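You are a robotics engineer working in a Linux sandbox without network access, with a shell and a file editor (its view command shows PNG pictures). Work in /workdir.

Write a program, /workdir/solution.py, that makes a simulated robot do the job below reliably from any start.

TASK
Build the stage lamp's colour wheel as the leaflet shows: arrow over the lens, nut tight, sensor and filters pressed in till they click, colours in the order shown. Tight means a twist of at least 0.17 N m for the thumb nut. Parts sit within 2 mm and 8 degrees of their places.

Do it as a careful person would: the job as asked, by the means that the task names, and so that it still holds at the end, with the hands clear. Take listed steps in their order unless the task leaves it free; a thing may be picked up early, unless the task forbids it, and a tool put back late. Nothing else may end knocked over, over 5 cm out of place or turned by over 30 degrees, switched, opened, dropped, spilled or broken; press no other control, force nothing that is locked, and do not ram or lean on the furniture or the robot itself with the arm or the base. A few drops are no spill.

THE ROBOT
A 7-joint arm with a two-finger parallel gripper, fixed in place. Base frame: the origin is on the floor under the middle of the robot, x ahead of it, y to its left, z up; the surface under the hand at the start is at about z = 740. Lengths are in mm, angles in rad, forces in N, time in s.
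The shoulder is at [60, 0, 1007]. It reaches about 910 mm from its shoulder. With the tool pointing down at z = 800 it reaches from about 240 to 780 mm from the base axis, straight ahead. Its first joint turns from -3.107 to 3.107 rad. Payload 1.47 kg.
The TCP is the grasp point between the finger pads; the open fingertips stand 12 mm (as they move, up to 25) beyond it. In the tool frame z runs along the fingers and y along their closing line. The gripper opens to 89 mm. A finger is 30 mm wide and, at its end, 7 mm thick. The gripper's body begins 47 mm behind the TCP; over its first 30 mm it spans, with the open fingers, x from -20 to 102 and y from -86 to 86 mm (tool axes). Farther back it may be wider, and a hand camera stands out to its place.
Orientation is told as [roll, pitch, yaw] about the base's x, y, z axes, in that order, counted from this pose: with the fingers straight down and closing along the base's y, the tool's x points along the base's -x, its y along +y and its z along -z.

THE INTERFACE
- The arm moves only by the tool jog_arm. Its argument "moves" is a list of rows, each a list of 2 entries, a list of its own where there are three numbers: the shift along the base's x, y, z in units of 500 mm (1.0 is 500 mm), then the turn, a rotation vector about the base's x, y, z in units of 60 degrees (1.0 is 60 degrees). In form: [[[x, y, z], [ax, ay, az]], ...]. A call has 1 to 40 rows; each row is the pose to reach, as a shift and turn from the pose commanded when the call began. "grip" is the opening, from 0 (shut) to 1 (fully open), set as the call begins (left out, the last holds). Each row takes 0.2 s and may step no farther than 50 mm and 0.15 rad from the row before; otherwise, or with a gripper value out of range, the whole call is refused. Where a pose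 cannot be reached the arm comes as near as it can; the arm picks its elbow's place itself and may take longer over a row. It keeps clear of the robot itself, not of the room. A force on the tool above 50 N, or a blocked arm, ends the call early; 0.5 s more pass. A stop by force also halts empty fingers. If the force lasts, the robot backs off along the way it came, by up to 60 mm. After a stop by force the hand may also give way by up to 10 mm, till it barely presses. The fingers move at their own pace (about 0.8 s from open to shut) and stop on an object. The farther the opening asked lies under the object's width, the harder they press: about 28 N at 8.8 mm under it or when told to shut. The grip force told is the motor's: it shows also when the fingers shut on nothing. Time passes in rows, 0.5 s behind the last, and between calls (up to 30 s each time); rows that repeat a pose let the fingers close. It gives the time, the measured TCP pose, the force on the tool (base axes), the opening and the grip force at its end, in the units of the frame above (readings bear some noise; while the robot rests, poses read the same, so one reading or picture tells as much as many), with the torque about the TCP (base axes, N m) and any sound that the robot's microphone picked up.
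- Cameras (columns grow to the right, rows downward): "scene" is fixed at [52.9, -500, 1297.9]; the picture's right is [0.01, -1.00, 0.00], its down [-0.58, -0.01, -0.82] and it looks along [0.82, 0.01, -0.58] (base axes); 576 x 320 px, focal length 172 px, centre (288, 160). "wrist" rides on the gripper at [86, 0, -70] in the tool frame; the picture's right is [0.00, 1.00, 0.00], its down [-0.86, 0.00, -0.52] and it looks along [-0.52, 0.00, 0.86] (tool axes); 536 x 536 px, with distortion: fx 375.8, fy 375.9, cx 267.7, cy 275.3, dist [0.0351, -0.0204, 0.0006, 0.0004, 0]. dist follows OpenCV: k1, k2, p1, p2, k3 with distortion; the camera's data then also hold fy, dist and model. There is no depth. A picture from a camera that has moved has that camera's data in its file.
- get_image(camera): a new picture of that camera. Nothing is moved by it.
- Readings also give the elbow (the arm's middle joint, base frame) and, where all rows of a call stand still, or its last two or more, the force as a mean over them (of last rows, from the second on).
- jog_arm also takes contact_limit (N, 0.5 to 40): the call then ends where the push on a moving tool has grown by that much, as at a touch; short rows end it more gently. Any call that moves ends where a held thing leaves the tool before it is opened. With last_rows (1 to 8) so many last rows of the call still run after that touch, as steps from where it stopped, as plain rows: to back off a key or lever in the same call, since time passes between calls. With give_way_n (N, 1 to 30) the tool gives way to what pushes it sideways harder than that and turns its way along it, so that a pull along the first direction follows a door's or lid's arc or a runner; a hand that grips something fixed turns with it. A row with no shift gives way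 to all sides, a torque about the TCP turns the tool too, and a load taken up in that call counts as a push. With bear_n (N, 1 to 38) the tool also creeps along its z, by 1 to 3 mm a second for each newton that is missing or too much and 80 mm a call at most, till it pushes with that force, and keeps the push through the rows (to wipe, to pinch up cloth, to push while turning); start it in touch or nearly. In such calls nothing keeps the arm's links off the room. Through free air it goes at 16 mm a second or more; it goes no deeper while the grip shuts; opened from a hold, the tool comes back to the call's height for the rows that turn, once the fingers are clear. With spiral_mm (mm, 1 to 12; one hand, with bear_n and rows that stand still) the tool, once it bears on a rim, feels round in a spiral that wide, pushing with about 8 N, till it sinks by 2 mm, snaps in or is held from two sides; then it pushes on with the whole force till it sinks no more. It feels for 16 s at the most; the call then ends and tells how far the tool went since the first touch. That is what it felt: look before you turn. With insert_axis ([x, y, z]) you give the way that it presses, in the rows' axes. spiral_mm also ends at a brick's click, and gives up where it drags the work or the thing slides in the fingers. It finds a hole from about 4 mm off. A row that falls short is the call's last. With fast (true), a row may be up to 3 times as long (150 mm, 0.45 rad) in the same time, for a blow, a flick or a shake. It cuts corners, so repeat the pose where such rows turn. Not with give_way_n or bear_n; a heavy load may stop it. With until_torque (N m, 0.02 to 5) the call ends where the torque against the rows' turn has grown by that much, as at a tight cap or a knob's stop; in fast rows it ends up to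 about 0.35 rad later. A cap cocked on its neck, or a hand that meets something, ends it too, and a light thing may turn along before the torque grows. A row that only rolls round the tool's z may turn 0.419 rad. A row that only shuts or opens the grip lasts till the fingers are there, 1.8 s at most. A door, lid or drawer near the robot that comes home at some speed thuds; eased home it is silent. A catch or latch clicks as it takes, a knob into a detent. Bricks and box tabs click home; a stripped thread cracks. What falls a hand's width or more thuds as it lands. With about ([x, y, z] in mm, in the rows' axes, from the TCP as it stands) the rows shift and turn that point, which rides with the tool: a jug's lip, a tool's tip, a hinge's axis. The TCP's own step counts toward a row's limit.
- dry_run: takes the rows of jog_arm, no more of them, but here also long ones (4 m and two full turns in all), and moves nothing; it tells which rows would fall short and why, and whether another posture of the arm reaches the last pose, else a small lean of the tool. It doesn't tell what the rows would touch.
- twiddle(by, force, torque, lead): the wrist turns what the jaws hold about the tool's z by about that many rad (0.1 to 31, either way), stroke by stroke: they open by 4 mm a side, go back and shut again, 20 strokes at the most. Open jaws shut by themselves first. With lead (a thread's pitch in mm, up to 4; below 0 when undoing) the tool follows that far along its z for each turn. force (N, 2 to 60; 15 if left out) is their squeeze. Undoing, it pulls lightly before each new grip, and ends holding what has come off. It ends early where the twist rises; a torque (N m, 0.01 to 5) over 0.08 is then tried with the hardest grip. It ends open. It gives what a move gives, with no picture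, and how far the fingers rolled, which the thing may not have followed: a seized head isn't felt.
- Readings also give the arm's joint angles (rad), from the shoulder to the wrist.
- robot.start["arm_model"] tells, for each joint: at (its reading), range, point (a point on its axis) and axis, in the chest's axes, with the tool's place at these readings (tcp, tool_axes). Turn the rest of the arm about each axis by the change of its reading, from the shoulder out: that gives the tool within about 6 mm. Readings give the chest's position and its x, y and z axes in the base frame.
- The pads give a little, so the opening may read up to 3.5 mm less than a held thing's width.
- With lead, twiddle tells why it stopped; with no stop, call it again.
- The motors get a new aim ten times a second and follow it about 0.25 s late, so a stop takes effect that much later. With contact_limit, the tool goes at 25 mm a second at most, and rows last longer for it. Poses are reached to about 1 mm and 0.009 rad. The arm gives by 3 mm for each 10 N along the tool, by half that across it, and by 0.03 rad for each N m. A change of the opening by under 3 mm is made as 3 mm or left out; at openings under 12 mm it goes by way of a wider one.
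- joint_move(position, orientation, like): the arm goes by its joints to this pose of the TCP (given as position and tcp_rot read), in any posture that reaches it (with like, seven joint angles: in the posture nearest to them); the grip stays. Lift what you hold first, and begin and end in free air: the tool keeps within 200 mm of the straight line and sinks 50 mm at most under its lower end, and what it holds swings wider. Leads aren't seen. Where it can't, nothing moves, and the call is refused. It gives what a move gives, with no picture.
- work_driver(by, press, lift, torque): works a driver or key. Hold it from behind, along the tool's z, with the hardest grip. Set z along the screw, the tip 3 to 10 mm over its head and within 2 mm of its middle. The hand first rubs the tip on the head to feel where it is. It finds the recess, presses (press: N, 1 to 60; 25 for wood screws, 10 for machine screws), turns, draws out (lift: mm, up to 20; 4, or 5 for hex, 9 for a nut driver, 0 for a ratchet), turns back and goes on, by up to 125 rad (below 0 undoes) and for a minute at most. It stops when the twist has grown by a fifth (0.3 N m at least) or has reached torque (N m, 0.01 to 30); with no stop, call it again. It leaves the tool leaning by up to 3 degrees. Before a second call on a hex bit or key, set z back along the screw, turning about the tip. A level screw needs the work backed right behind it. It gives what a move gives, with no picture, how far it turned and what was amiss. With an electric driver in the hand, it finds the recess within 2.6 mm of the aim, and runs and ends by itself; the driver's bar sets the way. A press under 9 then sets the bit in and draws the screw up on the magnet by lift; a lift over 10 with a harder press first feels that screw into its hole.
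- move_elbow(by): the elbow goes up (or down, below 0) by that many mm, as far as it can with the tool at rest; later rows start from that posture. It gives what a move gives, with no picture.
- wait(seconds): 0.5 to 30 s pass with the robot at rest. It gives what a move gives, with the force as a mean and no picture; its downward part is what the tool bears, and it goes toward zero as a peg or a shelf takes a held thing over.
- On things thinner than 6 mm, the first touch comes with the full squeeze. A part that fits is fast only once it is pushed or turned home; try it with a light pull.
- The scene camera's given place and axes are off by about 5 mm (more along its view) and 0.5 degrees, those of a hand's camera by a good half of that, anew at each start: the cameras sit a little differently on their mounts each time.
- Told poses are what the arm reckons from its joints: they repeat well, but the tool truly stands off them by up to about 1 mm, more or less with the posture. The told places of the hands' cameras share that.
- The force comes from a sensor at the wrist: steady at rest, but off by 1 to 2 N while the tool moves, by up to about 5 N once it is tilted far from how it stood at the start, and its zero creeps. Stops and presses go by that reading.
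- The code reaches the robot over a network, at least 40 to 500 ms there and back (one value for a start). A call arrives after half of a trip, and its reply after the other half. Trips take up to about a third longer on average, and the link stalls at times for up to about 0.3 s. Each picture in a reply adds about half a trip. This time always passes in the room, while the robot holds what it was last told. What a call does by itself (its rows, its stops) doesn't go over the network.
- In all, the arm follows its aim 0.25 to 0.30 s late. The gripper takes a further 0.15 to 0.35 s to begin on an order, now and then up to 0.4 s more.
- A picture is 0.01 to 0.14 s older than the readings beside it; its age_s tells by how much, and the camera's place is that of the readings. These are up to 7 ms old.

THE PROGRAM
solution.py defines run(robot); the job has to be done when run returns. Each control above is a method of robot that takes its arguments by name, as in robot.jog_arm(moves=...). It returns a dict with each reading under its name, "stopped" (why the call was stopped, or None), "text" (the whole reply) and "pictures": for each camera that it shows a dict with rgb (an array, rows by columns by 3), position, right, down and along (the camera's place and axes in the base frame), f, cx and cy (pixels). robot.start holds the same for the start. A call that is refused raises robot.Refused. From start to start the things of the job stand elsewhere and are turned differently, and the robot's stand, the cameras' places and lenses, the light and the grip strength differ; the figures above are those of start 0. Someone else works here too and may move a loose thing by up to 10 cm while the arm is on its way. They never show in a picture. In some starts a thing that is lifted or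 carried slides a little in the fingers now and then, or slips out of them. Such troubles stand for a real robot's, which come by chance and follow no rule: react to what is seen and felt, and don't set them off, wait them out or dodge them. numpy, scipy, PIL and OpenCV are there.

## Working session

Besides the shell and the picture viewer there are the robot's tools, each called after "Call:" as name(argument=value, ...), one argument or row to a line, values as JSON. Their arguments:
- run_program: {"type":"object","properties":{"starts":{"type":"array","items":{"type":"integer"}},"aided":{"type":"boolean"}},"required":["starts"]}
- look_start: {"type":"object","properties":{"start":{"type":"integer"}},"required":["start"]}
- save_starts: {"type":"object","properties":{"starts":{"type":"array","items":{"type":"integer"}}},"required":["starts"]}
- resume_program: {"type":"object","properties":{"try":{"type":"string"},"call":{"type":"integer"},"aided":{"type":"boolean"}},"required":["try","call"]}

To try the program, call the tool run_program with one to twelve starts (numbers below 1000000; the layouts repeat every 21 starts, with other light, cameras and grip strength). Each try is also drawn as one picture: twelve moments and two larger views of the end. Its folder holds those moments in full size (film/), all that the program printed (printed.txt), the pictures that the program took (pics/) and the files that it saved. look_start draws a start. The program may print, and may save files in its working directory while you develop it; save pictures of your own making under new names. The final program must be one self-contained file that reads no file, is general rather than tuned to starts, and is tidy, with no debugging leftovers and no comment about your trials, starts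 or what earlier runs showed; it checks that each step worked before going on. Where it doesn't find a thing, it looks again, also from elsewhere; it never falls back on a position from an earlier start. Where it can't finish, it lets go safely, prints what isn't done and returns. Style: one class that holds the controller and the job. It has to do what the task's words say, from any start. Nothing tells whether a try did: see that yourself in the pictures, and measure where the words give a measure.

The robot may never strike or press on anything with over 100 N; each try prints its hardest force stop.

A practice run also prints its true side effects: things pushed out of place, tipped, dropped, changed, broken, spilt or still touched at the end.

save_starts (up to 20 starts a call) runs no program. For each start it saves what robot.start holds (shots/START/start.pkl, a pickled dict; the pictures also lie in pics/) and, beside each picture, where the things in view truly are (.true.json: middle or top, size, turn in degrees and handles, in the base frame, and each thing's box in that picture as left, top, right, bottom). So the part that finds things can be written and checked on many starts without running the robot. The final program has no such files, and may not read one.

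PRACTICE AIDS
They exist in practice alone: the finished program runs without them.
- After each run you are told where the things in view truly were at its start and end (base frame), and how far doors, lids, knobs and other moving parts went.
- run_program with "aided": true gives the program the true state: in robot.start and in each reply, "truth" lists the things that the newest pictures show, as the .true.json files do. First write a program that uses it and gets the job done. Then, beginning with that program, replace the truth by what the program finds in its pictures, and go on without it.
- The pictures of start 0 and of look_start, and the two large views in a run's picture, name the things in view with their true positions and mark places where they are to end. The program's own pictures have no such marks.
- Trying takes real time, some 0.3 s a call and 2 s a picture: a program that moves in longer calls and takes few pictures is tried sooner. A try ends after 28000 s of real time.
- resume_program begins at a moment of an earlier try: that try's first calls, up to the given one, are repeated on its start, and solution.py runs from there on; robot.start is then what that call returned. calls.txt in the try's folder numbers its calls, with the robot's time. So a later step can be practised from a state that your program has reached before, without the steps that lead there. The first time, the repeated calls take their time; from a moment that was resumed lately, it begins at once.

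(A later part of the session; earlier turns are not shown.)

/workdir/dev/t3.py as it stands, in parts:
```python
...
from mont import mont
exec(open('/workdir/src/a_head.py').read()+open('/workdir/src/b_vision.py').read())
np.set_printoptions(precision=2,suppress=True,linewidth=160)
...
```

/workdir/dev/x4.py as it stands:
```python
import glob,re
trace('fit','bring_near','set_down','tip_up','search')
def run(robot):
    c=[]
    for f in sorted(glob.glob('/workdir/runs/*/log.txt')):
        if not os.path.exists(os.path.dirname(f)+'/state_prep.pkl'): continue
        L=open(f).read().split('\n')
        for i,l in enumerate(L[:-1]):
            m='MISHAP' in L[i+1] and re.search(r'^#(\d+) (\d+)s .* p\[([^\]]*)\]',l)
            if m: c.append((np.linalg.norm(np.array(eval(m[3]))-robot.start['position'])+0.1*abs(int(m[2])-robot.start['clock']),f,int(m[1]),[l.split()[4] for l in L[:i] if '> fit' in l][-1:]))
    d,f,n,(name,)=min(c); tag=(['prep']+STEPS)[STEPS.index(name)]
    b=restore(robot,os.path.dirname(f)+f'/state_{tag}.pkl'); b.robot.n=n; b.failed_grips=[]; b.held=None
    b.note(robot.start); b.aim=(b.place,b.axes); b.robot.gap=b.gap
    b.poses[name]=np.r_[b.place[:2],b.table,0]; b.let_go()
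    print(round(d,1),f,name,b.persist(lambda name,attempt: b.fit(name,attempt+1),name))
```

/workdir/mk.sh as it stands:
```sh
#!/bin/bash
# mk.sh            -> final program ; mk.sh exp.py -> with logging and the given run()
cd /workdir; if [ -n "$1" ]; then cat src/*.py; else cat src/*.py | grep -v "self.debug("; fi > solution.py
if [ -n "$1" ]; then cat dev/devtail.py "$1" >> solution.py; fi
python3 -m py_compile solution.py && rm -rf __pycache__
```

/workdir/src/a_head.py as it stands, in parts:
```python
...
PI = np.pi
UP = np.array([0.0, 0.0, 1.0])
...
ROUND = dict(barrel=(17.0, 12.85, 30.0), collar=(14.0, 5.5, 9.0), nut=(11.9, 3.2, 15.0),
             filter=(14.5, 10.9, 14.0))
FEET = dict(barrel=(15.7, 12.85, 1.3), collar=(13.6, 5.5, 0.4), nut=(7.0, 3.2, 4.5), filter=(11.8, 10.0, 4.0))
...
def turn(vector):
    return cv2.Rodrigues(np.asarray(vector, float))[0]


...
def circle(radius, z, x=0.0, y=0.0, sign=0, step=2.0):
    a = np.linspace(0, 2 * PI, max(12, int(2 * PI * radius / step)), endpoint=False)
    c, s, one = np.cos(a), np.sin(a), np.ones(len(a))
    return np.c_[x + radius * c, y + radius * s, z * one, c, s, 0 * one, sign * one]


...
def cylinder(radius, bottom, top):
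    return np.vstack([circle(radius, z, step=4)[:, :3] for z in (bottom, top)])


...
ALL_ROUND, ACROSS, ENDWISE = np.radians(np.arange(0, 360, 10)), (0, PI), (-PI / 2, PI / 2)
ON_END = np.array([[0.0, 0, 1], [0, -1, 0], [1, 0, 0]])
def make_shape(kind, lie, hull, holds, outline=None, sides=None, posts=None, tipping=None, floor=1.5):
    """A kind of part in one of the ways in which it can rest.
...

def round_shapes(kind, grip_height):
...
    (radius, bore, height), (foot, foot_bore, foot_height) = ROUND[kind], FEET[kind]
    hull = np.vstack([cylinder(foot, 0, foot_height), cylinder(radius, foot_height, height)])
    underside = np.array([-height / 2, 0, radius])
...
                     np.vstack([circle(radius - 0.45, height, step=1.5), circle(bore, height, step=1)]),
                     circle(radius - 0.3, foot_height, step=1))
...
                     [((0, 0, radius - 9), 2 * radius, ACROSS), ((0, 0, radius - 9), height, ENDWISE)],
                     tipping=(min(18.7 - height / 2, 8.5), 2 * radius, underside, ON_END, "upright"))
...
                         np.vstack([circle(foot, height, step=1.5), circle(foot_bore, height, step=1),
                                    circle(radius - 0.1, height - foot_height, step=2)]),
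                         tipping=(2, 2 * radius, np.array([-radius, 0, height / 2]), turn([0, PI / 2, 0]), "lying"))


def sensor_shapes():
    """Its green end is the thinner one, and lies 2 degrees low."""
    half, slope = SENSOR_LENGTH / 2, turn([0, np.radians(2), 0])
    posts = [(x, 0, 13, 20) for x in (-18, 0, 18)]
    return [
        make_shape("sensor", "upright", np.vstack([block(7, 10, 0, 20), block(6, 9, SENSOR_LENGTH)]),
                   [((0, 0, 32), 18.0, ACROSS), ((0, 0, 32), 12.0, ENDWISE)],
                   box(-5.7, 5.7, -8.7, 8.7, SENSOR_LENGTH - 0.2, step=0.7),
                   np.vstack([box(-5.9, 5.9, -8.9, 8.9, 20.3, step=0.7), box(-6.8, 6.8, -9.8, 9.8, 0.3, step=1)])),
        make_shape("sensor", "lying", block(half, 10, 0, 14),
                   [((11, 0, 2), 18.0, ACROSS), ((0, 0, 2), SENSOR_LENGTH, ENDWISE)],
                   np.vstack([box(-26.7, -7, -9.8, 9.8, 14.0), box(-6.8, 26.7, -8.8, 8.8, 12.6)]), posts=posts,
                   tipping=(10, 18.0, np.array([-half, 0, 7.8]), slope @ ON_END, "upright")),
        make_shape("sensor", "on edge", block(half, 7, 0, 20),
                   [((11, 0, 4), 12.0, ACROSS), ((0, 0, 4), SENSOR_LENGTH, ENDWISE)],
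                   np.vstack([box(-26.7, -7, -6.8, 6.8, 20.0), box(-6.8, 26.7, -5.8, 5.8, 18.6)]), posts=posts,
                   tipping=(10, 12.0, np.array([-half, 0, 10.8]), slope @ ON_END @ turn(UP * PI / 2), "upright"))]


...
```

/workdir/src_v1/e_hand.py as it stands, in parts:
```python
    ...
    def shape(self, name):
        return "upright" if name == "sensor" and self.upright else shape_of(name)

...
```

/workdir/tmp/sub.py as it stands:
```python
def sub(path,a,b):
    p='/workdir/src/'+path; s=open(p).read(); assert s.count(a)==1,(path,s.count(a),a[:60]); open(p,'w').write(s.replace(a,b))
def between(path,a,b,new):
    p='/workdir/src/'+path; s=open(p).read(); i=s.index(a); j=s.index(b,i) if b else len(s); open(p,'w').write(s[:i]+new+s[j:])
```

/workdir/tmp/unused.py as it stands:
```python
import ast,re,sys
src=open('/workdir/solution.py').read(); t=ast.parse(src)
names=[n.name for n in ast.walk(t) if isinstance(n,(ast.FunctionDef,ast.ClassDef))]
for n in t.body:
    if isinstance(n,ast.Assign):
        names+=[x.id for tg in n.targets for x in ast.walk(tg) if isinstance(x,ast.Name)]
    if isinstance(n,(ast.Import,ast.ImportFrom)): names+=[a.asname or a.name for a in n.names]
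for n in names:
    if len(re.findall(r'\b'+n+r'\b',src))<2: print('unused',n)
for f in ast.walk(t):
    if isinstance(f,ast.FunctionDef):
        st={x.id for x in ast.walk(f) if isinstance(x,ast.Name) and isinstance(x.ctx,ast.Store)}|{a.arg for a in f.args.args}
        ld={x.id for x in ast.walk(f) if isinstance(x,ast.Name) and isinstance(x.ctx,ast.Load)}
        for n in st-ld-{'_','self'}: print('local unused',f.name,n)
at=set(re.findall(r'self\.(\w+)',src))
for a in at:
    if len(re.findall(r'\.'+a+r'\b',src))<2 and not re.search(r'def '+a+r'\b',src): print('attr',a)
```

View /workdir/tmp/a.png

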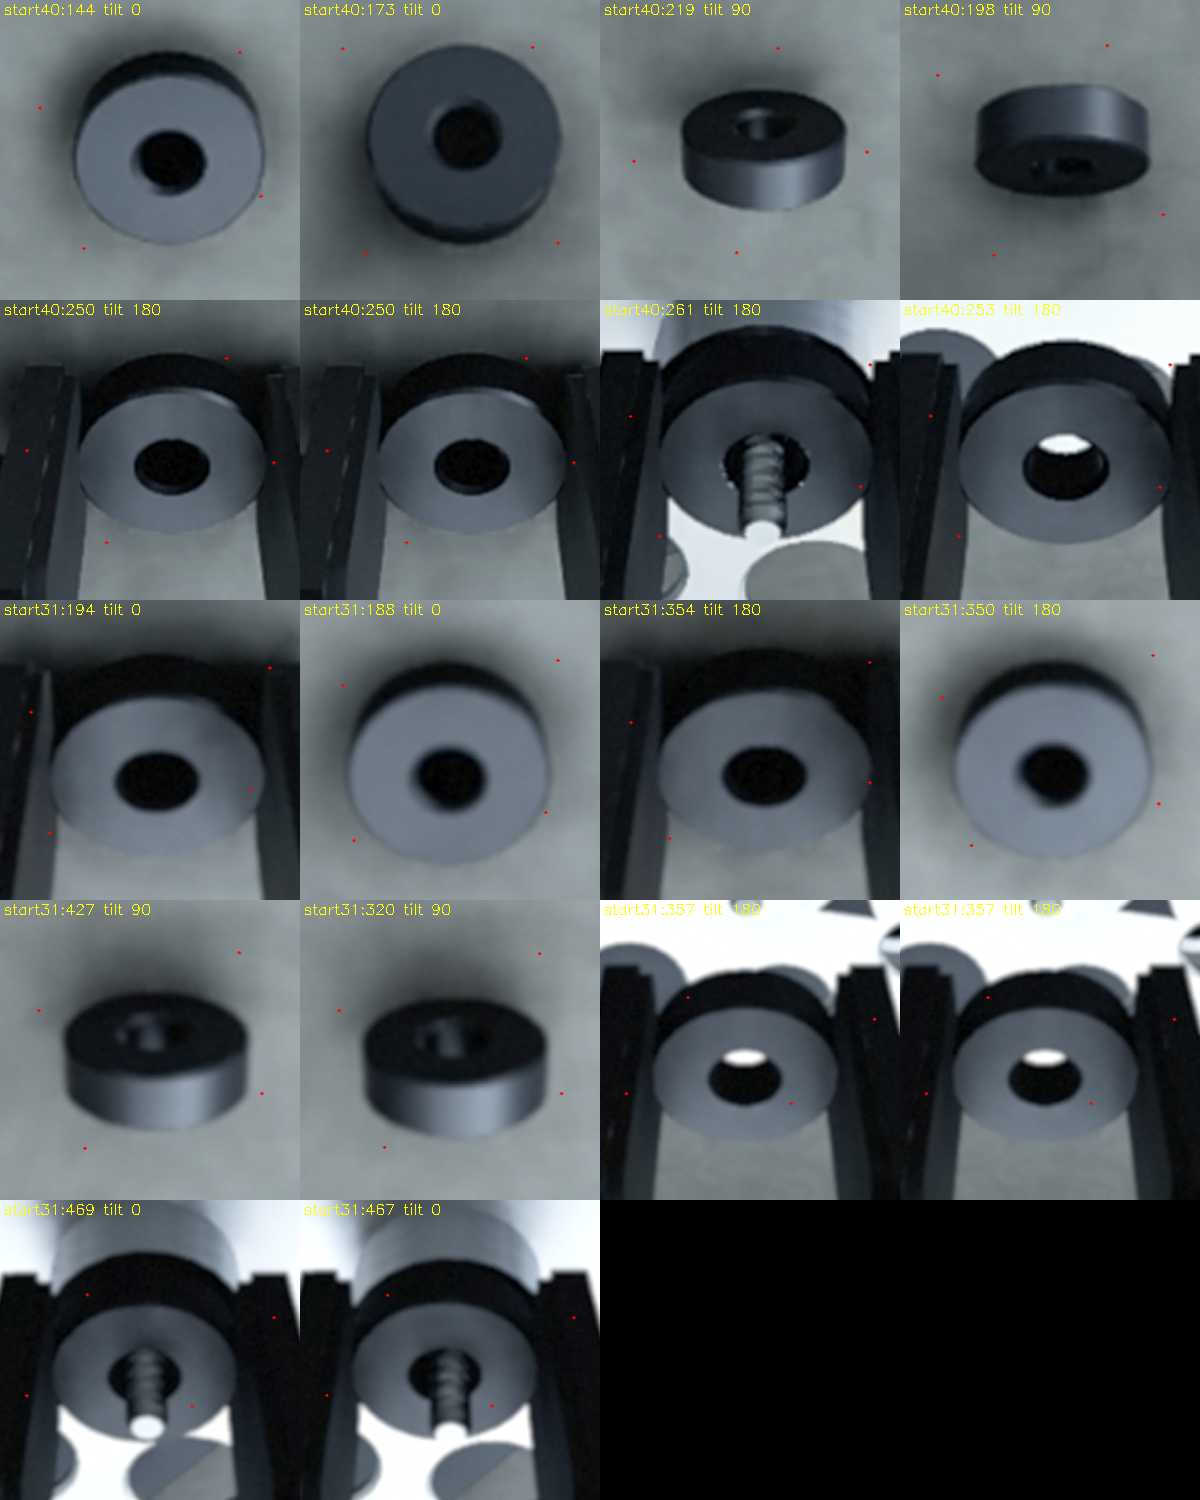

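```bash
cd /workdir && python3 - <<'E'
exec(open('/workdir/tmp/sub.py').read())
between('a_head.py','def round_shapes','def sensor_shapes','''def round_shapes(kind, grip_height):
    """Upright, lying and upside down; the collar is the same either way up."""
    (radius, bore, height), (foot, foot_bore, foot_height) = ROUND[kind], FEET[kind]
    hull = np.vstack([cylinder(foot, 0, foot_height), cylinder(radius, foot_height, height)])
    underside = np.array([-height / 2, 0, radius])
    yield make_shape(kind, "upright", hull, [((0, 0, grip_height), 2 * radius, ALL_ROUND)],
                     np.vstack([circle(radius - 0.45, height, step=1.5), circle(bore, height, step=1)]),
                     circle(radius - 0.3, foot_height, step=1))
    yield make_shape(kind, "lying", hull @ ON_END.T + underside,
                     [((0, 0, radius - 9), 2 * radius, ACROSS), ((0, 0, radius - 9), height, ENDWISE)],
                     tipping=(min(18.7 - height / 2, 8.5), 2 * radius, underside, ON_END, "upright"))
    if kind != "collar":
        yield make_shape(kind, "inverted", hull * [1, 1, -1] + UP * height, [((0, 0, 3), 2 * radius, ALL_ROUND)],
                         np.vstack([circle(foot, height, step=1.5), circle(foot_bore, height, step=1),
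                                    circle(radius - 0.1, height - foot_height, step=2)]),
                         tipping=(2, 2 * radius, np.array([-radius, 0, height / 2]), turn([0, PI / 2, 0]), "lying"))


''')
sub('a_head.py','''    if shape.kind == "collar":
        return [shape]
''','')
E
./mk.sh dev/x4.py
```

```text
(no output)
```

Call:
resume_program(
  try="034_start34",
  call=51,
  aided=true,
)

```text
start 34: the program ran to its end; ended at 182 s after 41 calls; force stops 0; side effects: none; picture: runs/037_start34/film.png
truly, at the start (base frame, mm): motor plate middle [480.0, 192.0, 786.0], turned -1.0 degrees; wheel disc middle [743.0, 506.0, 749.0], turned -98.0 degrees; clamp collar middle [688.0, 7.0, 744.0], turned 88.0 degrees; wheel sensor middle [628.0, -17.0, 747.0], turned 151.0 degrees; red filter middle [625.0, -73.0, 747.0], turned 173.0 degrees; orange filter middle [463.0, 509.0, 747.0], turned 24.0 degrees; yellow filter middle [701.0, -242.0, 747.0], turned -66.0 degrees; green filter middle [629.0, 345.0, 747.0], turned -86.0 degrees; teal filter middle [577.0, 478.0, 747.0], turned -84.0 degrees; blue filter middle [668.0, 80.0, 747.0], turned 16.0 degrees; purple filter middle [623.0, -195.0, 747.0], turned 127.0 degrees; pink filter middle [458.0, 44.0, 747.0], turned -79.0 degrees
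truly, at the end (base frame, mm): motor plate middle [480.0, 192.0, 786.0], turned -1.0 degrees; lens barrel middle [468.0, 234.0, 764.0], turned 9.0 degrees; wheel disc middle [743.0, 506.0, 749.0], turned -98.0 degrees; clamp collar middle [688.0, 7.0, 744.0], turned 88.0 degrees; thumb nut middle [320.0, 306.0, 747.0], turned 43.0 degrees; red filter middle [625.0, -73.0, 747.0], turned 173.0 degrees; orange filter middle [463.0, 509.0, 747.0], turned 24.0 degrees; yellow filter middle [701.0, -242.0, 747.0], turned -66.0 degrees; green filter middle [629.0, 345.0, 747.0], turned -86.0 degrees; teal filter middle [577.0, 478.0, 747.0], turned -84.0 degrees; blue filter middle [668.0, 80.0, 747.0], turned 16.0 degrees; purple filter middle [623.0, -195.0, 747.0], turned 127.0 degrees; pink filter middle [458.0, 44.0, 747.0], turned -79.0 degrees; leaflet middle [862.0, 120.0, 873.0], turned -90.0 degrees
0.3 /workdir/runs/034_start34/log.txt barrel True
```

Call:
resume_program(
  try="034_start42",
  call=125,
  aided=true,
)

```text
start 42: the program ran to its end; ended at 305 s after 57 calls; force stops 0; side effects: none; picture: runs/038_start42/film.png
truly, at the start (base frame, mm): motor plate middle [600.0, 182.0, 786.0], turned -179.0 degrees; lens barrel middle [772.0, 163.0, 755.0], turned 72.0 degrees; wheel disc middle [740.0, 519.0, 749.0], turned -4.0 degrees; clamp collar middle [650.0, 48.0, 744.0], turned 165.0 degrees; wheel sensor middle [473.0, 42.0, 747.0], turned 113.0 degrees; thumb nut middle [528.0, 543.0, 747.0], turned -38.0 degrees; red filter middle [732.0, 13.0, 747.0], turned 169.0 degrees; orange filter middle [612.0, 321.0, 747.0], turned -62.0 degrees; yellow filter middle [629.0, -212.0, 747.0], turned -154.0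 degrees; green filter middle [481.0, 323.0, 747.0], turned -147.0 degrees; teal filter middle [750.0, 270.0, 747.0], turned -68.0 degrees; blue filter middle [530.0, 21.0, 747.0], turned 33.0 degrees; purple filter middle [561.0, -56.0, 747.0], turned -173.0 degrees; pink filter middle [568.0, 424.0, 747.0], turned 7.0 degrees
truly, at the end (base frame, mm): motor plate middle [600.0, 182.0, 786.0], turned -179.0 degrees; lens barrel middle [615.0, 141.0, 764.0], turned 153.0 degrees; wheel disc middle [613.0, 193.0, 804.0], turned -179.0 degrees; clamp collar middle [650.0, 48.0, 744.0], turned 165.0 degrees; wheel sensor middle [521.0, 191.0, 776.0], turned -179.0 degrees; thumb nut middle [528.0, 543.0, 747.0], turned -38.0 degrees; orange filter middle [612.0, 321.0, 747.0], turned -62.0 degrees; yellow filter middle [629.0, -212.0, 747.0], turned -154.0 degrees; green filter middle [481.0, 323.0, 747.0], turned -147.0 degrees; teal filter middle [750.0, 270.0, 747.0], turned -68.0 degrees; blue filter middle [530.0, 21.0, 747.0], turned 33.0 degrees; purple filter middle [561.0, -56.0, 747.0], turned -173.0 degrees; pink filter middle [568.0, 424.0, 747.0], turned 7.0 degrees; leaflet middle [914.0, 115.0, 873.0], turned -91.0 degrees
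0.1 /workdir/runs/034_start42/log.txt disc True
```

```bash
cd /workdir && ./mk.sh && python3 tmp/unused.py; awk 'length>120' solution.py | wc -l; grep -n -E "^\s*#" solution.py | grep -v -- "-----" | cut -c1-150; grep -n -E "debug|truth|open\(|pickle" solution.py; rm -rf src_v3; cp -r src src_v3; cp solution.py tmp/final_a.py
```

```text
unused __init__
0
21:# The leaflet: the colours clockwise from the arrow, seen from above, and the order of the steps.
29:# The kit's measures. Round parts, and their narrower feet, have a radius, a bore radius and a height.
39:# The hand, and the wrist camera in the tool's frame.
46:# Stations to look from: azimuth and radius about the shoulder, height over the table, lean.
101:# An outline has one row per edge point: place, outward normal, and +1 / -1 where the outside
102:# is known to be lighter / darker than the inside (0: either).
562:    # Burnt-out and very dark pixels have a false hue.
602:        # What shows of these changes across the picture, so it is searched tile by tile.
1208:            # It may hang askew.
1359:        # The nut comes to rest on its thread, and the sensor and the filters on their catches.
1398:            # The arm's give would push the fingers outwards as the force grows.
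1456:        # The disc hides the plate, which may have given a little under it.
```

Call:
run_program(
  starts=[20,54,55,58,63,64,65,66,67,68,69,70],
)

```text
start 20: the program ran to its end; ended at 824 s after 447 calls; force stops 0; side effects: none; picture: runs/039_start20/film.png
truly, at the start (base frame, mm): motor plate middle [592.0, -178.0, 786.0], turned -91.0 degrees; lens barrel middle [438.0, -305.0, 755.0], turned 138.0 degrees; wheel disc middle [704.0, 218.0, 749.0], turned 113.0 degrees; clamp collar middle [570.0, -330.0, 744.0], turned -129.0 degrees; wheel sensor middle [738.0, -468.0, 747.0], turned 54.0 degrees; thumb nut middle [575.0, 14.0, 747.0], turned -153.0 degrees; red filter middle [582.0, -441.0, 747.0], turned -46.0 degrees; yellow filter middle [753.0, -142.0, 747.0], turned -5.0 degrees; teal filter middle [491.0, 51.0, 747.0], turned 46.0 degrees; blue filter middle [538.0, -535.0, 747.0], turned 51.0 degrees; purple filter middle [634.0, -334.0, 747.0], turned -60.0 degrees; pink filter middle [472.0, -86.0, 747.0], turned -43.0 degrees
truly, at the end (base frame, mm): motor plate middle [592.0, -178.0, 786.0], turned -91.0 degrees; lens barrel middle [634.0, -165.0, 764.0], turned 177.0 degrees; wheel disc middle [582.0, -164.0, 804.0], turned -91.0 degrees; clamp collar middle [583.0, -164.0, 817.0], turned -107.0 degrees; wheel sensor middle [581.0, -256.0, 776.0], turned -91.0 degrees; thumb nut middle [582.0, -164.0, 829.0], turned -180.0 degrees; red filter middle [622.0, -198.0, 802.0], turned 41.0 degrees; orange filter middle [590.0, -215.0, 802.0], turned -37.0 degrees; yellow filter middle [555.0, -208.0, 802.0], turned -12.0 degrees; green filter middle [533.0, -181.0, 802.0], turned -140.0 degrees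; teal filter middle [534.0, -145.0, 802.0], turned 105.0 degrees; blue filter middle [557.0, -118.0, 802.0], turned 131.0 degrees; purple filter middle [593.0, -113.0, 802.0], turned -42.0 degrees; pink filter middle [623.0, -131.0, 802.0], turned -83.0 degrees; leaflet middle [909.0, -190.0, 873.0], turned -90.0 degrees
The colour wheel is built.

start 54: the program ran to its end; ended at 786 s after 441 calls; force stops 0; side effects: none; picture: runs/039_start54/film.png
truly, at the start (base frame, mm): motor plate middle [496.0, 146.0, 786.0], turned -165.0 degrees; lens barrel middle [705.0, 243.0, 755.0], turned 10.0 degrees; wheel disc middle [729.0, 442.0, 749.0], turned -82.0 degrees; clamp collar middle [717.0, -98.0, 744.0], turned 160.0 degrees; wheel sensor middle [527.0, -9.0, 747.0], turned -165.0 degrees; thumb nut middle [649.0, 204.0, 747.0], turned -173.0 degrees; red filter middle [606.0, -155.0, 747.0], turned 44.0 degrees; orange filter middle [570.0, 405.0, 747.0], turned -137.0 degrees; yellow filter middle [448.0, -157.0, 747.0], turned -113.0 degrees; green filter middle [658.0, 53.0, 747.0], turned 143.0 degrees; teal filter middle [525.0, 349.0, 747.0], turned -11.0 degrees; blue filter middle [655.0, -25.0, 747.0], turned -178.0 degrees; purple filter middle [459.0, -37.0, 747.0], turned -78.0 degrees; pink filter middle [377.0, 485.0, 747.0], turned -63.0 degrees
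truly, at the end (base frame, mm): motor plate middle [496.0, 146.0, 786.0], turned -165.0 degrees; lens barrel middle [520.0, 109.0, 764.0], turned -86.0 degrees; wheel disc middle [507.0, 160.0, 804.0], turned -165.0 degrees; clamp collar middle [506.0, 160.0, 817.0], turned -175.0 degrees; wheel sensor middle [417.0, 136.0, 776.0], turned -166.0 degrees; thumb nut middle [506.0, 159.0, 829.0], turned 170.0 degrees; red filter middle [484.0, 113.0, 802.0], turned 42.0 degrees; orange filter middle [459.0, 138.0, 802.0], turned 117.0 degrees; yellow filter middle [456.0, 174.0, 802.0], turned -22.0 degrees; green filter middle [477.0, 203.0, 802.0], turned 169.0 degrees; teal filter middle [511.0, 212.0, 802.0], turned -56.0 degrees; blue filter middle [544.0, 196.0, 802.0], turned 137.0 degrees; purple filter middle [558.0, 164.0, 802.0], turned 26.0 degrees; pink filter middle [549.0, 130.0, 802.0], turned -69.0 degrees; leaflet middle [909.0, 110.0, 873.0], turned -90.0 degrees
The colour wheel is built.

start 55: the program ran to its end; ended at 920 s after 486 calls; force stops 0; side effects: none; picture: runs/039_start55/film.png
truly, at the start (base frame, mm): motor plate middle [480.0, 192.0, 786.0], turned -1.0 degrees; lens barrel middle [348.0, 9.0, 755.0], turned -80.0 degrees; wheel disc middle [743.0, 506.0, 749.0], turned -98.0 degrees; clamp collar middle [688.0, 7.0, 744.0], turned 88.0 degrees; wheel sensor middle [628.0, -17.0, 747.0], turned 151.0 degrees; thumb nut middle [320.0, 306.0, 747.0], turned 43.0 degrees; red filter middle [625.0, -73.0, 747.0], turned 173.0 degrees; orange filter middle [463.0, 509.0, 747.0], turned 24.0 degrees; yellow filter middle [701.0, -242.0, 747.0], turned -66.0 degrees; green filter middle [629.0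, 345.0, 747.0], turned -86.0 degrees; teal filter middle [577.0, 478.0, 747.0], turned -84.0 degrees; blue filter middle [668.0, 80.0, 747.0], turned 16.0 degrees; purple filter middle [623.0, -195.0, 747.0], turned 127.0 degrees; pink filter middle [458.0, 44.0, 747.0], turned -79.0 degrees; leaflet middle [862.0, 120.0, 873.0], turned -90.0 degrees
truly, at the end (base frame, mm): motor plate middle [480.0, 192.0, 786.0], turned -1.0 degrees; lens barrel middle [468.0, 235.0, 764.0], turned 10.0 degrees; wheel disc middle [467.0, 182.0, 804.0], turned -1.0 degrees; clamp collar middle [467.0, 182.0, 817.0], turned 112.0 degrees; wheel sensor middle [559.0, 181.0, 776.0], turned 0.0 degrees; thumb nut middle [467.0, 182.0, 829.0], turned -10.0 degrees; red filter middle [501.0, 221.0, 802.0], turned 150.0 degrees; orange filter middle [519.0, 190.0, 802.0], turned 73.0 degrees; yellow filter middle [512.0, 155.0, 802.0], turned 14.0 degrees; green filter middle [484.0, 133.0, 802.0], turned -97.0 degrees; teal filter middle [449.0, 134.0, 802.0], turned -145.0 degrees; blue filter middle [422.0, 157.0, 802.0], turned -54.0 degrees; purple filter middle [416.0, 192.0, 802.0], turned -153.0 degrees; pink filter middle [435.0, 223.0, 802.0], turned -51.0 degrees; leaflet middle [862.0, 120.0, 873.0], turned -90.0 degrees
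Trouble: the disc slipped out of the fingers.
Trouble: the purple slipped out of the fingers.
The colour wheel is built.

start 58: the program ran to its end; ended at 984 s after 477 calls; force stops 0; side effects: none; picture: runs/039_start58/film.png
truly, at the start (base frame, mm): motor plate middle [596.0, 203.0, 786.0], turned -94.0 degrees; lens barrel middle [501.0, -19.0, 755.0], turned -173.0 degrees; wheel disc middle [747.0, 480.0, 749.0], turned 75.0 degrees; clamp collar middle [455.0, 84.0, 744.0], turned -5.0 degrees; wheel sensor middle [574.0, 70.0, 747.0], turned -172.0 degrees; thumb nut middle [433.0, 458.0, 747.0], turned 108.0 degrees; red filter middle [712.0, 162.0, 747.0], turned 93.0 degrees; orange filter middle [722.0, 248.0, 747.0], turned -15.0 degrees; yellow filter middle [599.0, 348.0, 747.0], turned 79.0 degrees; green filter middle [508.0, 412.0, 747.0], turned 172.0 degrees; teal filter middle [592.0, 400.0, 747.0], turned 98.0 degrees; blue filter middle [563.0, -28.0, 747.0], turned -73.0 degrees; purple filter middle [664.0, 60.0, 747.0], turned 21.0 degrees; pink filter middle [512.0, 571.0, 747.0], turned -32.0 degrees
truly, at the end (base frame, mm): motor plate middle [595.0, 203.0, 786.0], turned -95.0 degrees; lens barrel middle [639.0, 213.0, 764.0], turned -178.0 degrees; wheel disc middle [586.0, 218.0, 804.0], turned -95.0 degrees; clamp collar middle [586.0, 217.0, 817.0], turned 7.0 degrees; wheel sensor middle [579.0, 125.0, 776.0], turned -95.0 degrees; thumb nut middle [586.0, 217.0, 829.0], turned 50.0 degrees; red filter middle [623.0, 181.0, 802.0], turned 126.0 degrees; orange filter middle [590.0, 166.0, 802.0], turned -46.0 degrees; yellow filter middle [556.0, 175.0, 802.0], turned -6.0 degrees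; green filter middle [536.0, 204.0, 802.0], turned -123.0 degrees; teal filter middle [539.0, 240.0, 802.0], turned 120.0 degrees; blue filter middle [564.0, 265.0, 802.0], turned -49.0 degrees; purple filter middle [600.0, 268.0, 802.0], turned 113.0 degrees; pink filter middle [629.0, 247.0, 802.0], turned -137.0 degrees; leaflet middle [874.0, 161.0, 873.0], turned -93.0 degrees
Trouble: the purple slipped out of the fingers.
The colour wheel is built.

start 63: the program ran to its end; ended at 809 s after 459 calls; force stops 0; side effects: none; picture: runs/039_start63/film.png
truly, at the start (base frame, mm): motor plate middle [600.0, 182.0, 786.0], turned -179.0 degrees; lens barrel middle [772.0, 163.0, 755.0], turned 72.0 degrees; wheel disc middle [740.0, 519.0, 749.0], turned -4.0 degrees; clamp collar middle [650.0, 48.0, 744.0], turned 165.0 degrees; wheel sensor middle [473.0, 42.0, 747.0], turned 113.0 degrees; red filter middle [732.0, 13.0, 747.0], turned 169.0 degrees; orange filter middle [612.0, 321.0, 747.0], turned -62.0 degrees; yellow filter middle [629.0, -212.0, 747.0], turned -154.0 degrees; green filter middle [481.0, 323.0, 747.0], turned -147.0 degrees; teal filter middle [750.0, 270.0, 747.0], turned -68.0 degrees; blue filter middle [530.0, 21.0, 747.0], turned 33.0 degrees; purple filter middle [561.0, -56.0, 747.0], turned -173.0 degrees; pink filter middle [568.0, 424.0, 747.0], turned 7.0 degrees
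truly, at the end (base frame, mm): motor plate middle [600.0, 183.0, 786.0], turned -179.0 degrees; lens barrel middle [615.0, 142.0, 764.0], turned 154.0 degrees; wheel disc middle [613.0, 194.0, 804.0], turned -179.0 degrees; clamp collar middle [615.0, 193.0, 817.0], turned -161.0 degrees; wheel sensor middle [521.0, 191.0, 776.0], turned -178.0 degrees; thumb nut middle [613.0, 193.0, 829.0], turned -101.0 degrees; red filter middle [580.0, 153.0, 802.0], turned 130.0 degrees; orange filter middle [562.0, 184.0, 802.0], turned -2.0 degrees; yellow filter middle [568.0, 219.0, 802.0], turned -73.0 degrees; green filter middle [594.0, 242.0, 802.0], turned -168.0 degrees; teal filter middle [630.0, 243.0, 802.0], turned -106.0 degrees; blue filter middle [658.0, 221.0, 802.0], turned -26.0 degrees; purple filter middle [665.0, 186.0, 802.0], turned -83.0 degrees; pink filter middle [647.0, 154.0, 802.0], turned 8.0 degrees; leaflet middle [914.0, 115.0, 873.0], turned -91.0 degrees
The colour wheel is built.

start 64: the program ran to its end; ended at 810 s after 460 calls; force stops 0; side effects: none; picture: runs/039_start64/film.png
truly, at the start (base frame, mm): motor plate middle [632.0, 5.0, 786.0], turned -80.0 degrees; lens barrel middle [708.0, 181.0, 755.0], turned 93.0 degrees; wheel disc middle [824.0, 368.0, 749.0], turned 114.0 degrees; clamp collar middle [465.0, 12.0, 744.0], turned -25.0 degrees; thumb nut middle [617.0, 246.0, 747.0], turned -71.0 degrees; orange filter middle [493.0, 183.0, 747.0], turned -159.0 degrees; yellow filter middle [767.0, -48.0, 747.0], turned -117.0 degrees; green filter middle [635.0, 326.0, 747.0], turned 20.0 degrees; teal filter middle [550.0, 437.0, 747.0], turned -55.0 degrees; blue filter middle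 [644.0, -214.0, 747.0], turned 38.0 degrees; purple filter middle [486.0, 76.0, 747.0], turned -177.0 degrees; pink filter middle [411.0, 218.0, 747.0], turned -174.0 degrees
truly, at the end (base frame, mm): motor plate middle [632.0, 4.0, 786.0], turned -81.0 degrees; lens barrel middle [671.0, 25.0, 764.0], turned 83.0 degrees; wheel disc middle [619.0, 16.0, 804.0], turned -81.0 degrees; clamp collar middle [620.0, 15.0, 817.0], turned -23.0 degrees; wheel sensor middle [634.0, -75.0, 776.0], turned -81.0 degrees; thumb nut middle [620.0, 16.0, 829.0], turned -108.0 degrees; red filter middle [664.0, -11.0, 802.0], turned -39.0 degrees; orange filter middle [636.0, -34.0, 802.0], turned -159.0 degrees; yellow filter middle [600.0, -33.0, 802.0], turned -103.0 degrees; green filter middle [574.0, -9.0, 802.0], turned -74.0 degrees; teal filter middle [568.0, 26.0, 802.0], turned -17.0 degrees; blue filter middle [587.0, 56.0, 802.0], turned 97.0 degrees; purple filter middle [620.0, 68.0, 802.0], turned 172.0 degrees; pink filter middle [654.0, 55.0, 802.0], turned 113.0 degrees; leaflet middle [909.0, 10.0, 873.0], turned -90.0 degrees
The colour wheel is built.

start 65: the program ran to its end; ended at 895 s after 448 calls; force stops 0; side effects: none; picture: runs/039_start65/film.png
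truly, at the start (base frame, mm): motor plate middle [583.0, 84.0, 786.0], turned -96.0 degrees; lens barrel middle [407.0, 80.0, 755.0], turned 65.0 degrees; wheel disc middle [680.0, 340.0, 749.0], turned -90.0 degrees; clamp collar middle [564.0, -275.0, 744.0], turned -106.0 degrees; wheel sensor middle [679.0, -94.0, 747.0], turned 92.0 degrees; thumb nut middle [521.0, 460.0, 747.0], turned 98.0 degrees; red filter middle [690.0, -219.0, 747.0], turned 84.0 degrees; orange filter middle [520.0, 379.0, 747.0], turned -58.0 degrees; yellow filter middle [526.0, -148.0, 747.0], turned -27.0 degrees; green filter middle [507.0, 322.0, 747.0], turned -10.0 degrees; teal filter middle [467.0, 495.0, 747.0], turned -96.0 degrees; blue filter middle [700.0, -17.0, 747.0], turned 162.0 degrees; purple filter middle [722.0, 186.0, 747.0], turned -158.0 degrees; pink filter middle [510.0, 238.0, 747.0], turned -6.0 degrees
truly, at the end (base frame, mm): motor plate middle [583.0, 84.0, 786.0], turned -96.0 degrees; lens barrel middle [626.0, 93.0, 764.0], turned 49.0 degrees; wheel disc middle [575.0, 99.0, 804.0], turned -96.0 degrees; clamp collar middle [575.0, 99.0, 817.0], turned -65.0 degrees; wheel sensor middle [565.0, 7.0, 776.0], turned -96.0 degrees; thumb nut middle [575.0, 99.0, 829.0], turned 58.0 degrees; red filter middle [611.0, 61.0, 802.0], turned 148.0 degrees; orange filter middle [579.0, 47.0, 802.0], turned -95.0 degrees; yellow filter middle [545.0, 57.0, 802.0], turned -43.0 degrees; green filter middle [525.0, 86.0, 802.0], turned -125.0 degrees; teal filter middle [529.0, 122.0, 802.0], turned -82.0 degrees; blue filter middle [554.0, 146.0, 802.0], turned -173.0 degrees; purple filter middle [590.0, 149.0, 802.0], turned 135.0 degrees; pink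 filter middle [618.0, 128.0, 802.0], turned -92.0 degrees; leaflet middle [863.0, 72.0, 873.0], turned -90.0 degrees
Trouble: the fingers missed the sensor.
The colour wheel is built.

start 66: the program ran to its end; ended at 776 s after 452 calls; force stops 0; side effects: none; picture: runs/039_start66/film.png
truly, at the start (base frame, mm): motor plate middle [399.0, 64.0, 786.0], turned -53.0 degrees; lens barrel middle [555.0, 104.0, 755.0], turned -10.0 degrees; wheel disc middle [590.0, 525.0, 749.0], turned -84.0 degrees; clamp collar middle [531.0, -242.0, 744.0], turned 68.0 degrees; wheel sensor middle [637.0, -110.0, 747.0], turned 37.0 degrees; thumb nut middle [552.0, 339.0, 747.0], turned 79.0 degrees; red filter middle [709.0, 92.0, 747.0], turned 109.0 degrees; orange filter middle [629.0, 141.0, 747.0], turned -108.0 degrees; yellow filter middle [379.0, -108.0, 747.0], turned -65.0 degrees; green filter middle [543.0, 275.0, 747.0], turned 169.0 degrees; teal filter middle [575.0, 185.0, 747.0], turned 68.0 degrees; blue filter middle [626.0, -31.0, 747.0], turned 150.0 degrees; purple filter middle [692.0, -1.0, 747.0], turned -147.0 degrees; pink filter middle [757.0, 241.0, 747.0], turned -83.0 degrees
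truly, at the end (base frame, mm): motor plate middle [398.0, 64.0, 786.0], turned -54.0 degrees; lens barrel middle [423.0, 99.0, 764.0], turned 19.0 degrees; wheel disc middle [382.0, 69.0, 804.0], turned -53.0 degrees; clamp collar middle [382.0, 69.0, 817.0], turned 110.0 degrees; wheel sensor middle [437.0, -5.0, 776.0], turned -54.0 degrees; thumb nut middle [382.0, 69.0, 829.0], turned -1.0 degrees; red filter middle [434.0, 66.0, 802.0], turned -174.0 degrees; orange filter middle [420.0, 33.0, 802.0], turned -72.0 degrees; yellow filter middle [388.0, 17.0, 802.0], turned -38.0 degrees; green filter middle [353.0, 26.0, 802.0], turned 106.0 degrees; teal filter middle [332.0, 54.0, 802.0], turned -25.0 degrees; blue filter middle [334.0, 90.0, 802.0], turned -143.0 degrees; purple filter middle [358.0, 116.0, 802.0], turned -120.0 degrees; pink filter middle [394.0, 120.0, 802.0], turned -117.0 degrees
The colour wheel is built.

start 67: the program ran to its end; ended at 772 s after 444 calls; force stops 0; side effects: none; picture: runs/039_start67/film.png
truly, at the start (base frame, mm): motor plate middle [463.0, 188.0, 786.0], turned 64.0 degrees; lens barrel middle [565.0, 5.0, 755.0], turned -9.0 degrees; wheel disc middle [727.0, 466.0, 749.0], turned -45.0 degrees; clamp collar middle [623.0, 131.0, 744.0], turned 63.0 degrees; wheel sensor middle [559.0, -94.0, 747.0], turned 4.0 degrees; thumb nut middle [481.0, 392.0, 747.0], turned -103.0 degrees; red filter middle [777.0, -193.0, 747.0], turned -16.0 degrees; orange filter middle [658.0, 186.0, 747.0], turned -143.0 degrees; yellow filter middle [392.0, -44.0, 747.0], turned -48.0 degrees; green filter middle [434.0, 421.0, 747.0], turned 88.0 degrees; teal filter middle [738.0, 212.0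, 747.0], turned 11.0 degrees; blue filter middle [760.0, -137.0, 747.0], turned 91.0 degrees; purple filter middle [712.0, -30.0, 747.0], turned -151.0 degrees; pink filter middle [418.0, 505.0, 747.0], turned -40.0 degrees
truly, at the end (base frame, mm): motor plate middle [463.0, 188.0, 786.0], turned 64.0 degrees; lens barrel middle [420.0, 193.0, 764.0], turned -35.0 degrees; wheel disc middle [466.0, 171.0, 804.0], turned 64.0 degrees; clamp collar middle [467.0, 171.0, 817.0], turned 76.0 degrees; wheel sensor middle [507.0, 254.0, 776.0], turned 64.0 degrees; thumb nut middle [467.0, 171.0, 829.0], turned -136.0 degrees; red filter middle [445.0, 218.0, 802.0], turned 28.0 degrees; orange filter middle [480.0, 221.0, 802.0], turned -179.0 degrees; yellow filter middle [509.0, 200.0, 802.0], turned -93.0 degrees; green filter middle [518.0, 166.0, 802.0], turned 123.0 degrees; teal filter middle [503.0, 134.0, 802.0], turned 16.0 degrees; blue filter middle [470.0, 119.0, 802.0], turned 106.0 degrees; purple filter middle [436.0, 129.0, 802.0], turned 173.0 degrees; pink filter middle [416.0, 158.0, 802.0], turned 14.0 degrees
The colour wheel is built.

start 68: the program ran to its end; ended at 1011 s after 525 calls; force stops 0; side effects: none; picture: runs/039_start68/film.png
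truly, at the start (base frame, mm): motor plate middle [418.0, 182.0, 786.0], turned -95.0 degrees; lens barrel middle [663.0, 79.0, 755.0], turned 105.0 degrees; wheel disc middle [631.0, 581.0, 749.0], turned -97.0 degrees; clamp collar middle [778.0, -26.0, 744.0], turned -22.0 degrees; wheel sensor middle [611.0, 257.0, 747.0], turned -148.0 degrees; thumb nut middle [519.0, 474.0, 747.0], turned 138.0 degrees; orange filter middle [404.0, 623.0, 747.0], turned 161.0 degrees; yellow filter middle [594.0, 131.0, 747.0], turned 172.0 degrees; green filter middle [452.0, 516.0, 747.0], turned -162.0 degrees; teal filter middle [537.0, 406.0, 747.0], turned -130.0 degrees; blue filter middle [574.0, 66.0, 747.0], turned -174.0 degrees; purple filter middle [685.0, 228.0, 747.0], turned 177.0 degrees; pink filter middle [627.0, 354.0, 747.0], turned -66.0 degrees
truly, at the end (base frame, mm): motor plate middle [418.0, 182.0, 786.0], turned -95.0 degrees; lens barrel middle [461.0, 191.0, 764.0], turned 90.0 degrees; wheel disc middle [409.0, 196.0, 804.0], turned -95.0 degrees; clamp collar middle [410.0, 195.0, 817.0], turned 8.0 degrees; wheel sensor middle [401.0, 104.0, 776.0], turned -95.0 degrees; thumb nut middle [409.0, 196.0, 829.0], turned 100.0 degrees; red filter middle [446.0, 159.0, 802.0], turned 163.0 degrees; orange filter middle [414.0, 144.0, 802.0], turned 107.0 degrees; yellow filter middle [380.0, 153.0, 802.0], turned 127.0 degrees; green filter middle [359.0, 182.0, 802.0], turned -107.0 degrees; teal filter middle [362.0, 218.0, 802.0], turned -104.0 degrees; blue filter middle [387.0, 243.0, 802.0], turned -157.0 degrees; purple filter middle [423.0, 246.0, 802.0], turned 142.0 degrees; pink filter middle [452.0, 226.0, 802.0], turned -151.0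 degrees
Trouble: the fingers missed the disc.
Trouble: the fingers missed the disc.
The colour wheel is built.

start 69: the program ran to its end; ended at 852 s after 425 calls; force stops 0; side effects: none; picture: runs/039_start69/film.png
truly, at the start (base frame, mm): motor plate middle [583.0, 173.0, 786.0], turned 84.0 degrees; lens barrel middle [564.0, -62.0, 755.0], turned -73.0 degrees; wheel disc middle [585.0, 394.0, 749.0], turned -172.0 degrees; clamp collar middle [632.0, -7.0, 744.0], turned 85.0 degrees; wheel sensor middle [373.0, 33.0, 747.0], turned 162.0 degrees; thumb nut middle [398.0, 284.0, 747.0], turned 120.0 degrees; red filter middle [717.0, -95.0, 747.0], turned 73.0 degrees; orange filter middle [417.0, 177.0, 747.0], turned 144.0 degrees; yellow filter middle [701.0, 206.0, 747.0], turned 166.0 degrees; green filter middle [439.0, 388.0, 747.0], turned -53.0 degrees; blue filter middle [339.0, 122.0, 747.0], turned 72.0 degrees; purple filter middle [732.0, 56.0, 747.0], turned -99.0 degrees; pink filter middle [381.0, 453.0, 747.0], turned 165.0 degrees
truly, at the end (base frame, mm): motor plate middle [583.0, 173.0, 786.0], turned 84.0 degrees; lens barrel middle [539.0, 163.0, 764.0], turned -73.0 degrees; wheel disc middle [591.0, 158.0, 804.0], turned 84.0 degrees; clamp collar middle [592.0, 158.0, 817.0], turned 101.0 degrees; wheel sensor middle [601.0, 250.0, 776.0], turned 84.0 degrees; thumb nut middle [591.0, 158.0, 829.0], turned 81.0 degrees; red filter middle [555.0, 195.0, 802.0], turned 117.0 degrees; orange filter middle [587.0, 210.0, 802.0], turned 117.0 degrees; yellow filter middle [622.0, 200.0, 802.0], turned 109.0 degrees; green filter middle [641.0, 170.0, 802.0], turned 1.0 degrees; teal filter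 middle [638.0, 135.0, 802.0], turned 111.0 degrees; blue filter middle [612.0, 110.0, 802.0], turned 76.0 degrees; purple filter middle [577.0, 108.0, 802.0], turned -146.0 degrees; pink filter middle [548.0, 129.0, 802.0], turned 59.0 degrees; leaflet middle [884.0, 70.0, 873.0], turned -94.0 degrees
The colour wheel is built.

start 70: the program ran to its end; ended at 801 s after 454 calls; force stops 0; side effects: none; picture: runs/039_start70/film.png
truly, at the start (base frame, mm): motor plate middle [545.0, 187.0, 786.0], turned -90.0 degrees; lens barrel middle [427.0, 5.0, 755.0], turned -74.0 degrees; wheel disc middle [765.0, 478.0, 749.0], turned 168.0 degrees; clamp collar middle [580.0, 12.0, 744.0], turned 151.0 degrees; wheel sensor middle [682.0, -85.0, 747.0], turned -41.0 degrees; thumb nut middle [697.0, 183.0, 747.0], turned -8.0 degrees; red filter middle [429.0, 234.0, 747.0], turned 62.0 degrees; orange filter middle [603.0, 417.0, 747.0], turned -178.0 degrees; yellow filter middle [456.0, 322.0, 747.0], turned 49.0 degrees; green filter middle [540.0, 510.0, 747.0], turned 128.0 degrees; teal filter middle [283.0, 388.0, 747.0], turned -112.0 degrees; blue filter middle [426.0, 129.0, 747.0], turned 151.0 degrees; purple filter middle [509.0, -6.0, 747.0], turned 103.0 degrees; pink filter middle [671.0, 259.0, 747.0], turned 158.0 degrees
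truly, at the end (base frame, mm): motor plate middle [545.0, 187.0, 786.0], turned -90.0 degrees; lens barrel middle [587.0, 200.0, 764.0], turned -75.0 degrees; wheel disc middle [534.0, 201.0, 804.0], turned -90.0 degrees; clamp collar middle [536.0, 201.0, 817.0], turned 178.0 degrees; wheel sensor middle [535.0, 108.0, 776.0], turned -90.0 degrees; thumb nut middle [535.0, 200.0, 829.0], turned -20.0 degrees; red filter middle [574.0, 167.0, 802.0], turned 102.0 degrees; orange filter middle [543.0, 150.0, 802.0], turned 151.0 degrees; yellow filter middle [508.0, 156.0, 802.0], turned -21.0 degrees; green filter middle [486.0, 183.0, 802.0], turned -172.0 degrees; teal filter middle [486.0, 219.0, 802.0], turned -102.0 degrees; blue filter middle [509.0, 246.0, 802.0], turned 161.0 degrees; purple filter middle [544.0, 252.0, 802.0], turned 93.0 degrees; pink filter middle [574.0, 234.0, 802.0], turned 88.0 degrees; leaflet middle [859.0, 160.0, 873.0], turned -90.0 degrees
Trouble: the fingers missed the collar.
The colour wheel is built.
```

```bash
cd /workdir && cmp solution.py tmp/final_a.py && echo same && wc -l solution.py && ls runs | tail -15 && ls runs/039_start20
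```

```text
same
1531 solution.py
036_start53
037_start34
038_start42
039_start20
039_start54
039_start55
039_start58
039_start63
039_start64
039_start65
039_start66
039_start67
039_start68
039_start69
039_start70
calls.txt
film
film.png
pics
printed.txt
solution.py
```

View /workdir/runs/039_start20/film.png

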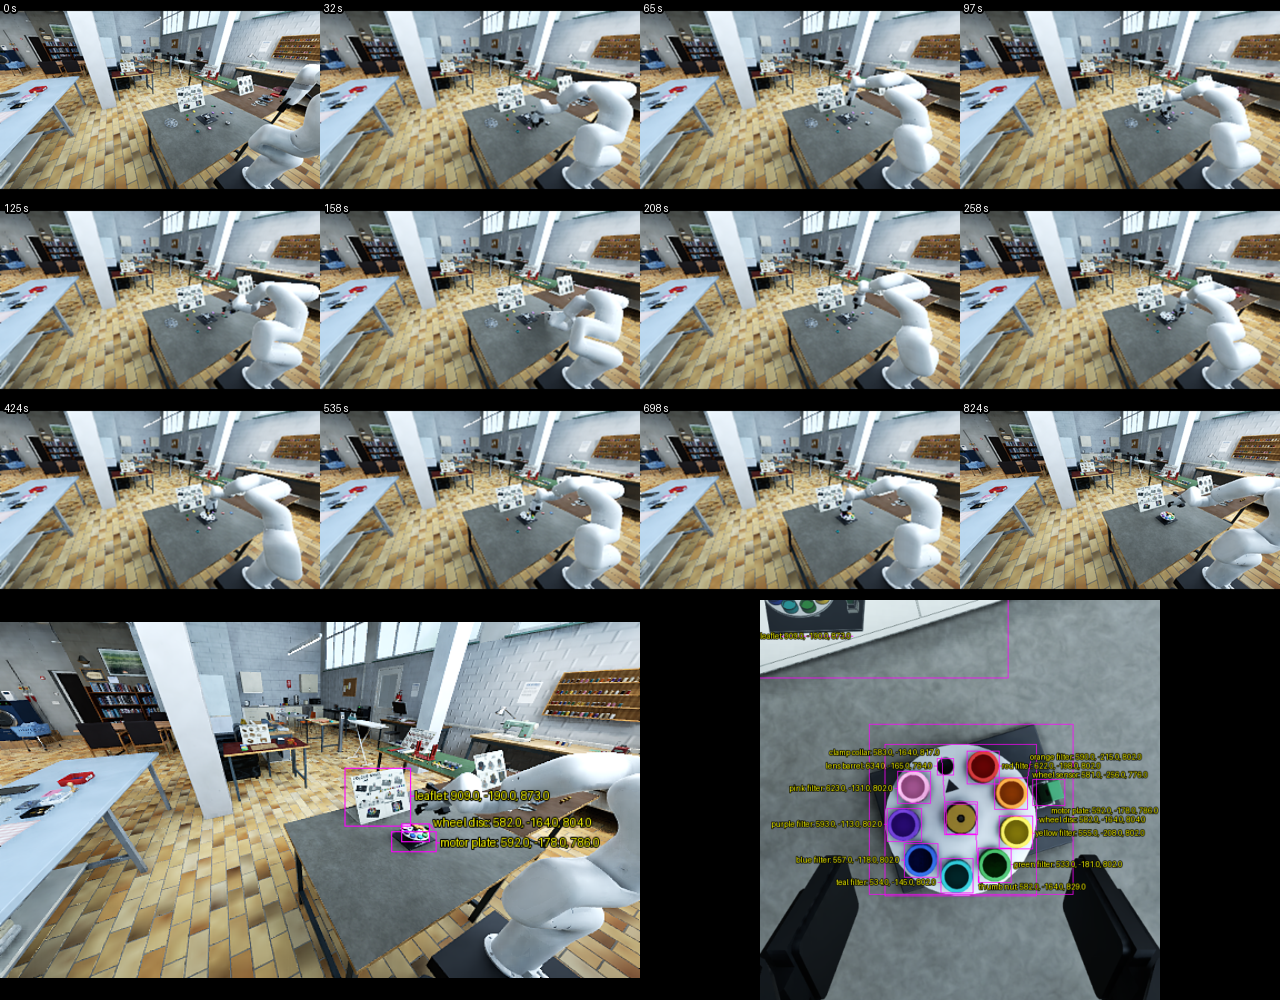

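```bash
cd /workdir && for d in runs/039_*; do echo "== $d"; cat $d/printed.txt | head -12; cmp $d/solution.py solution.py; done
```

```text
== runs/039_start20
The colour wheel is built.
== runs/039_start54
The colour wheel is built.
== runs/039_start55
Trouble: the disc slipped out of the fingers.
Trouble: the purple slipped out of the fingers.
The colour wheel is built.
== runs/039_start58
Trouble: the purple slipped out of the fingers.
The colour wheel is built.
== runs/039_start63
The colour wheel is built.
== runs/039_start64
The colour wheel is built.
== runs/039_start65
Trouble: the fingers missed the sensor.
The colour wheel is built.
== runs/039_start66
The colour wheel is built.
== runs/039_start67
The colour wheel is built.
== runs/039_start68
Trouble: the fingers missed the disc.
Trouble: the fingers missed the disc.
The colour wheel is built.
== runs/039_start69
The colour wheel is built.
== runs/039_start70
Trouble: the fingers missed the collar.
The colour wheel is built.
```

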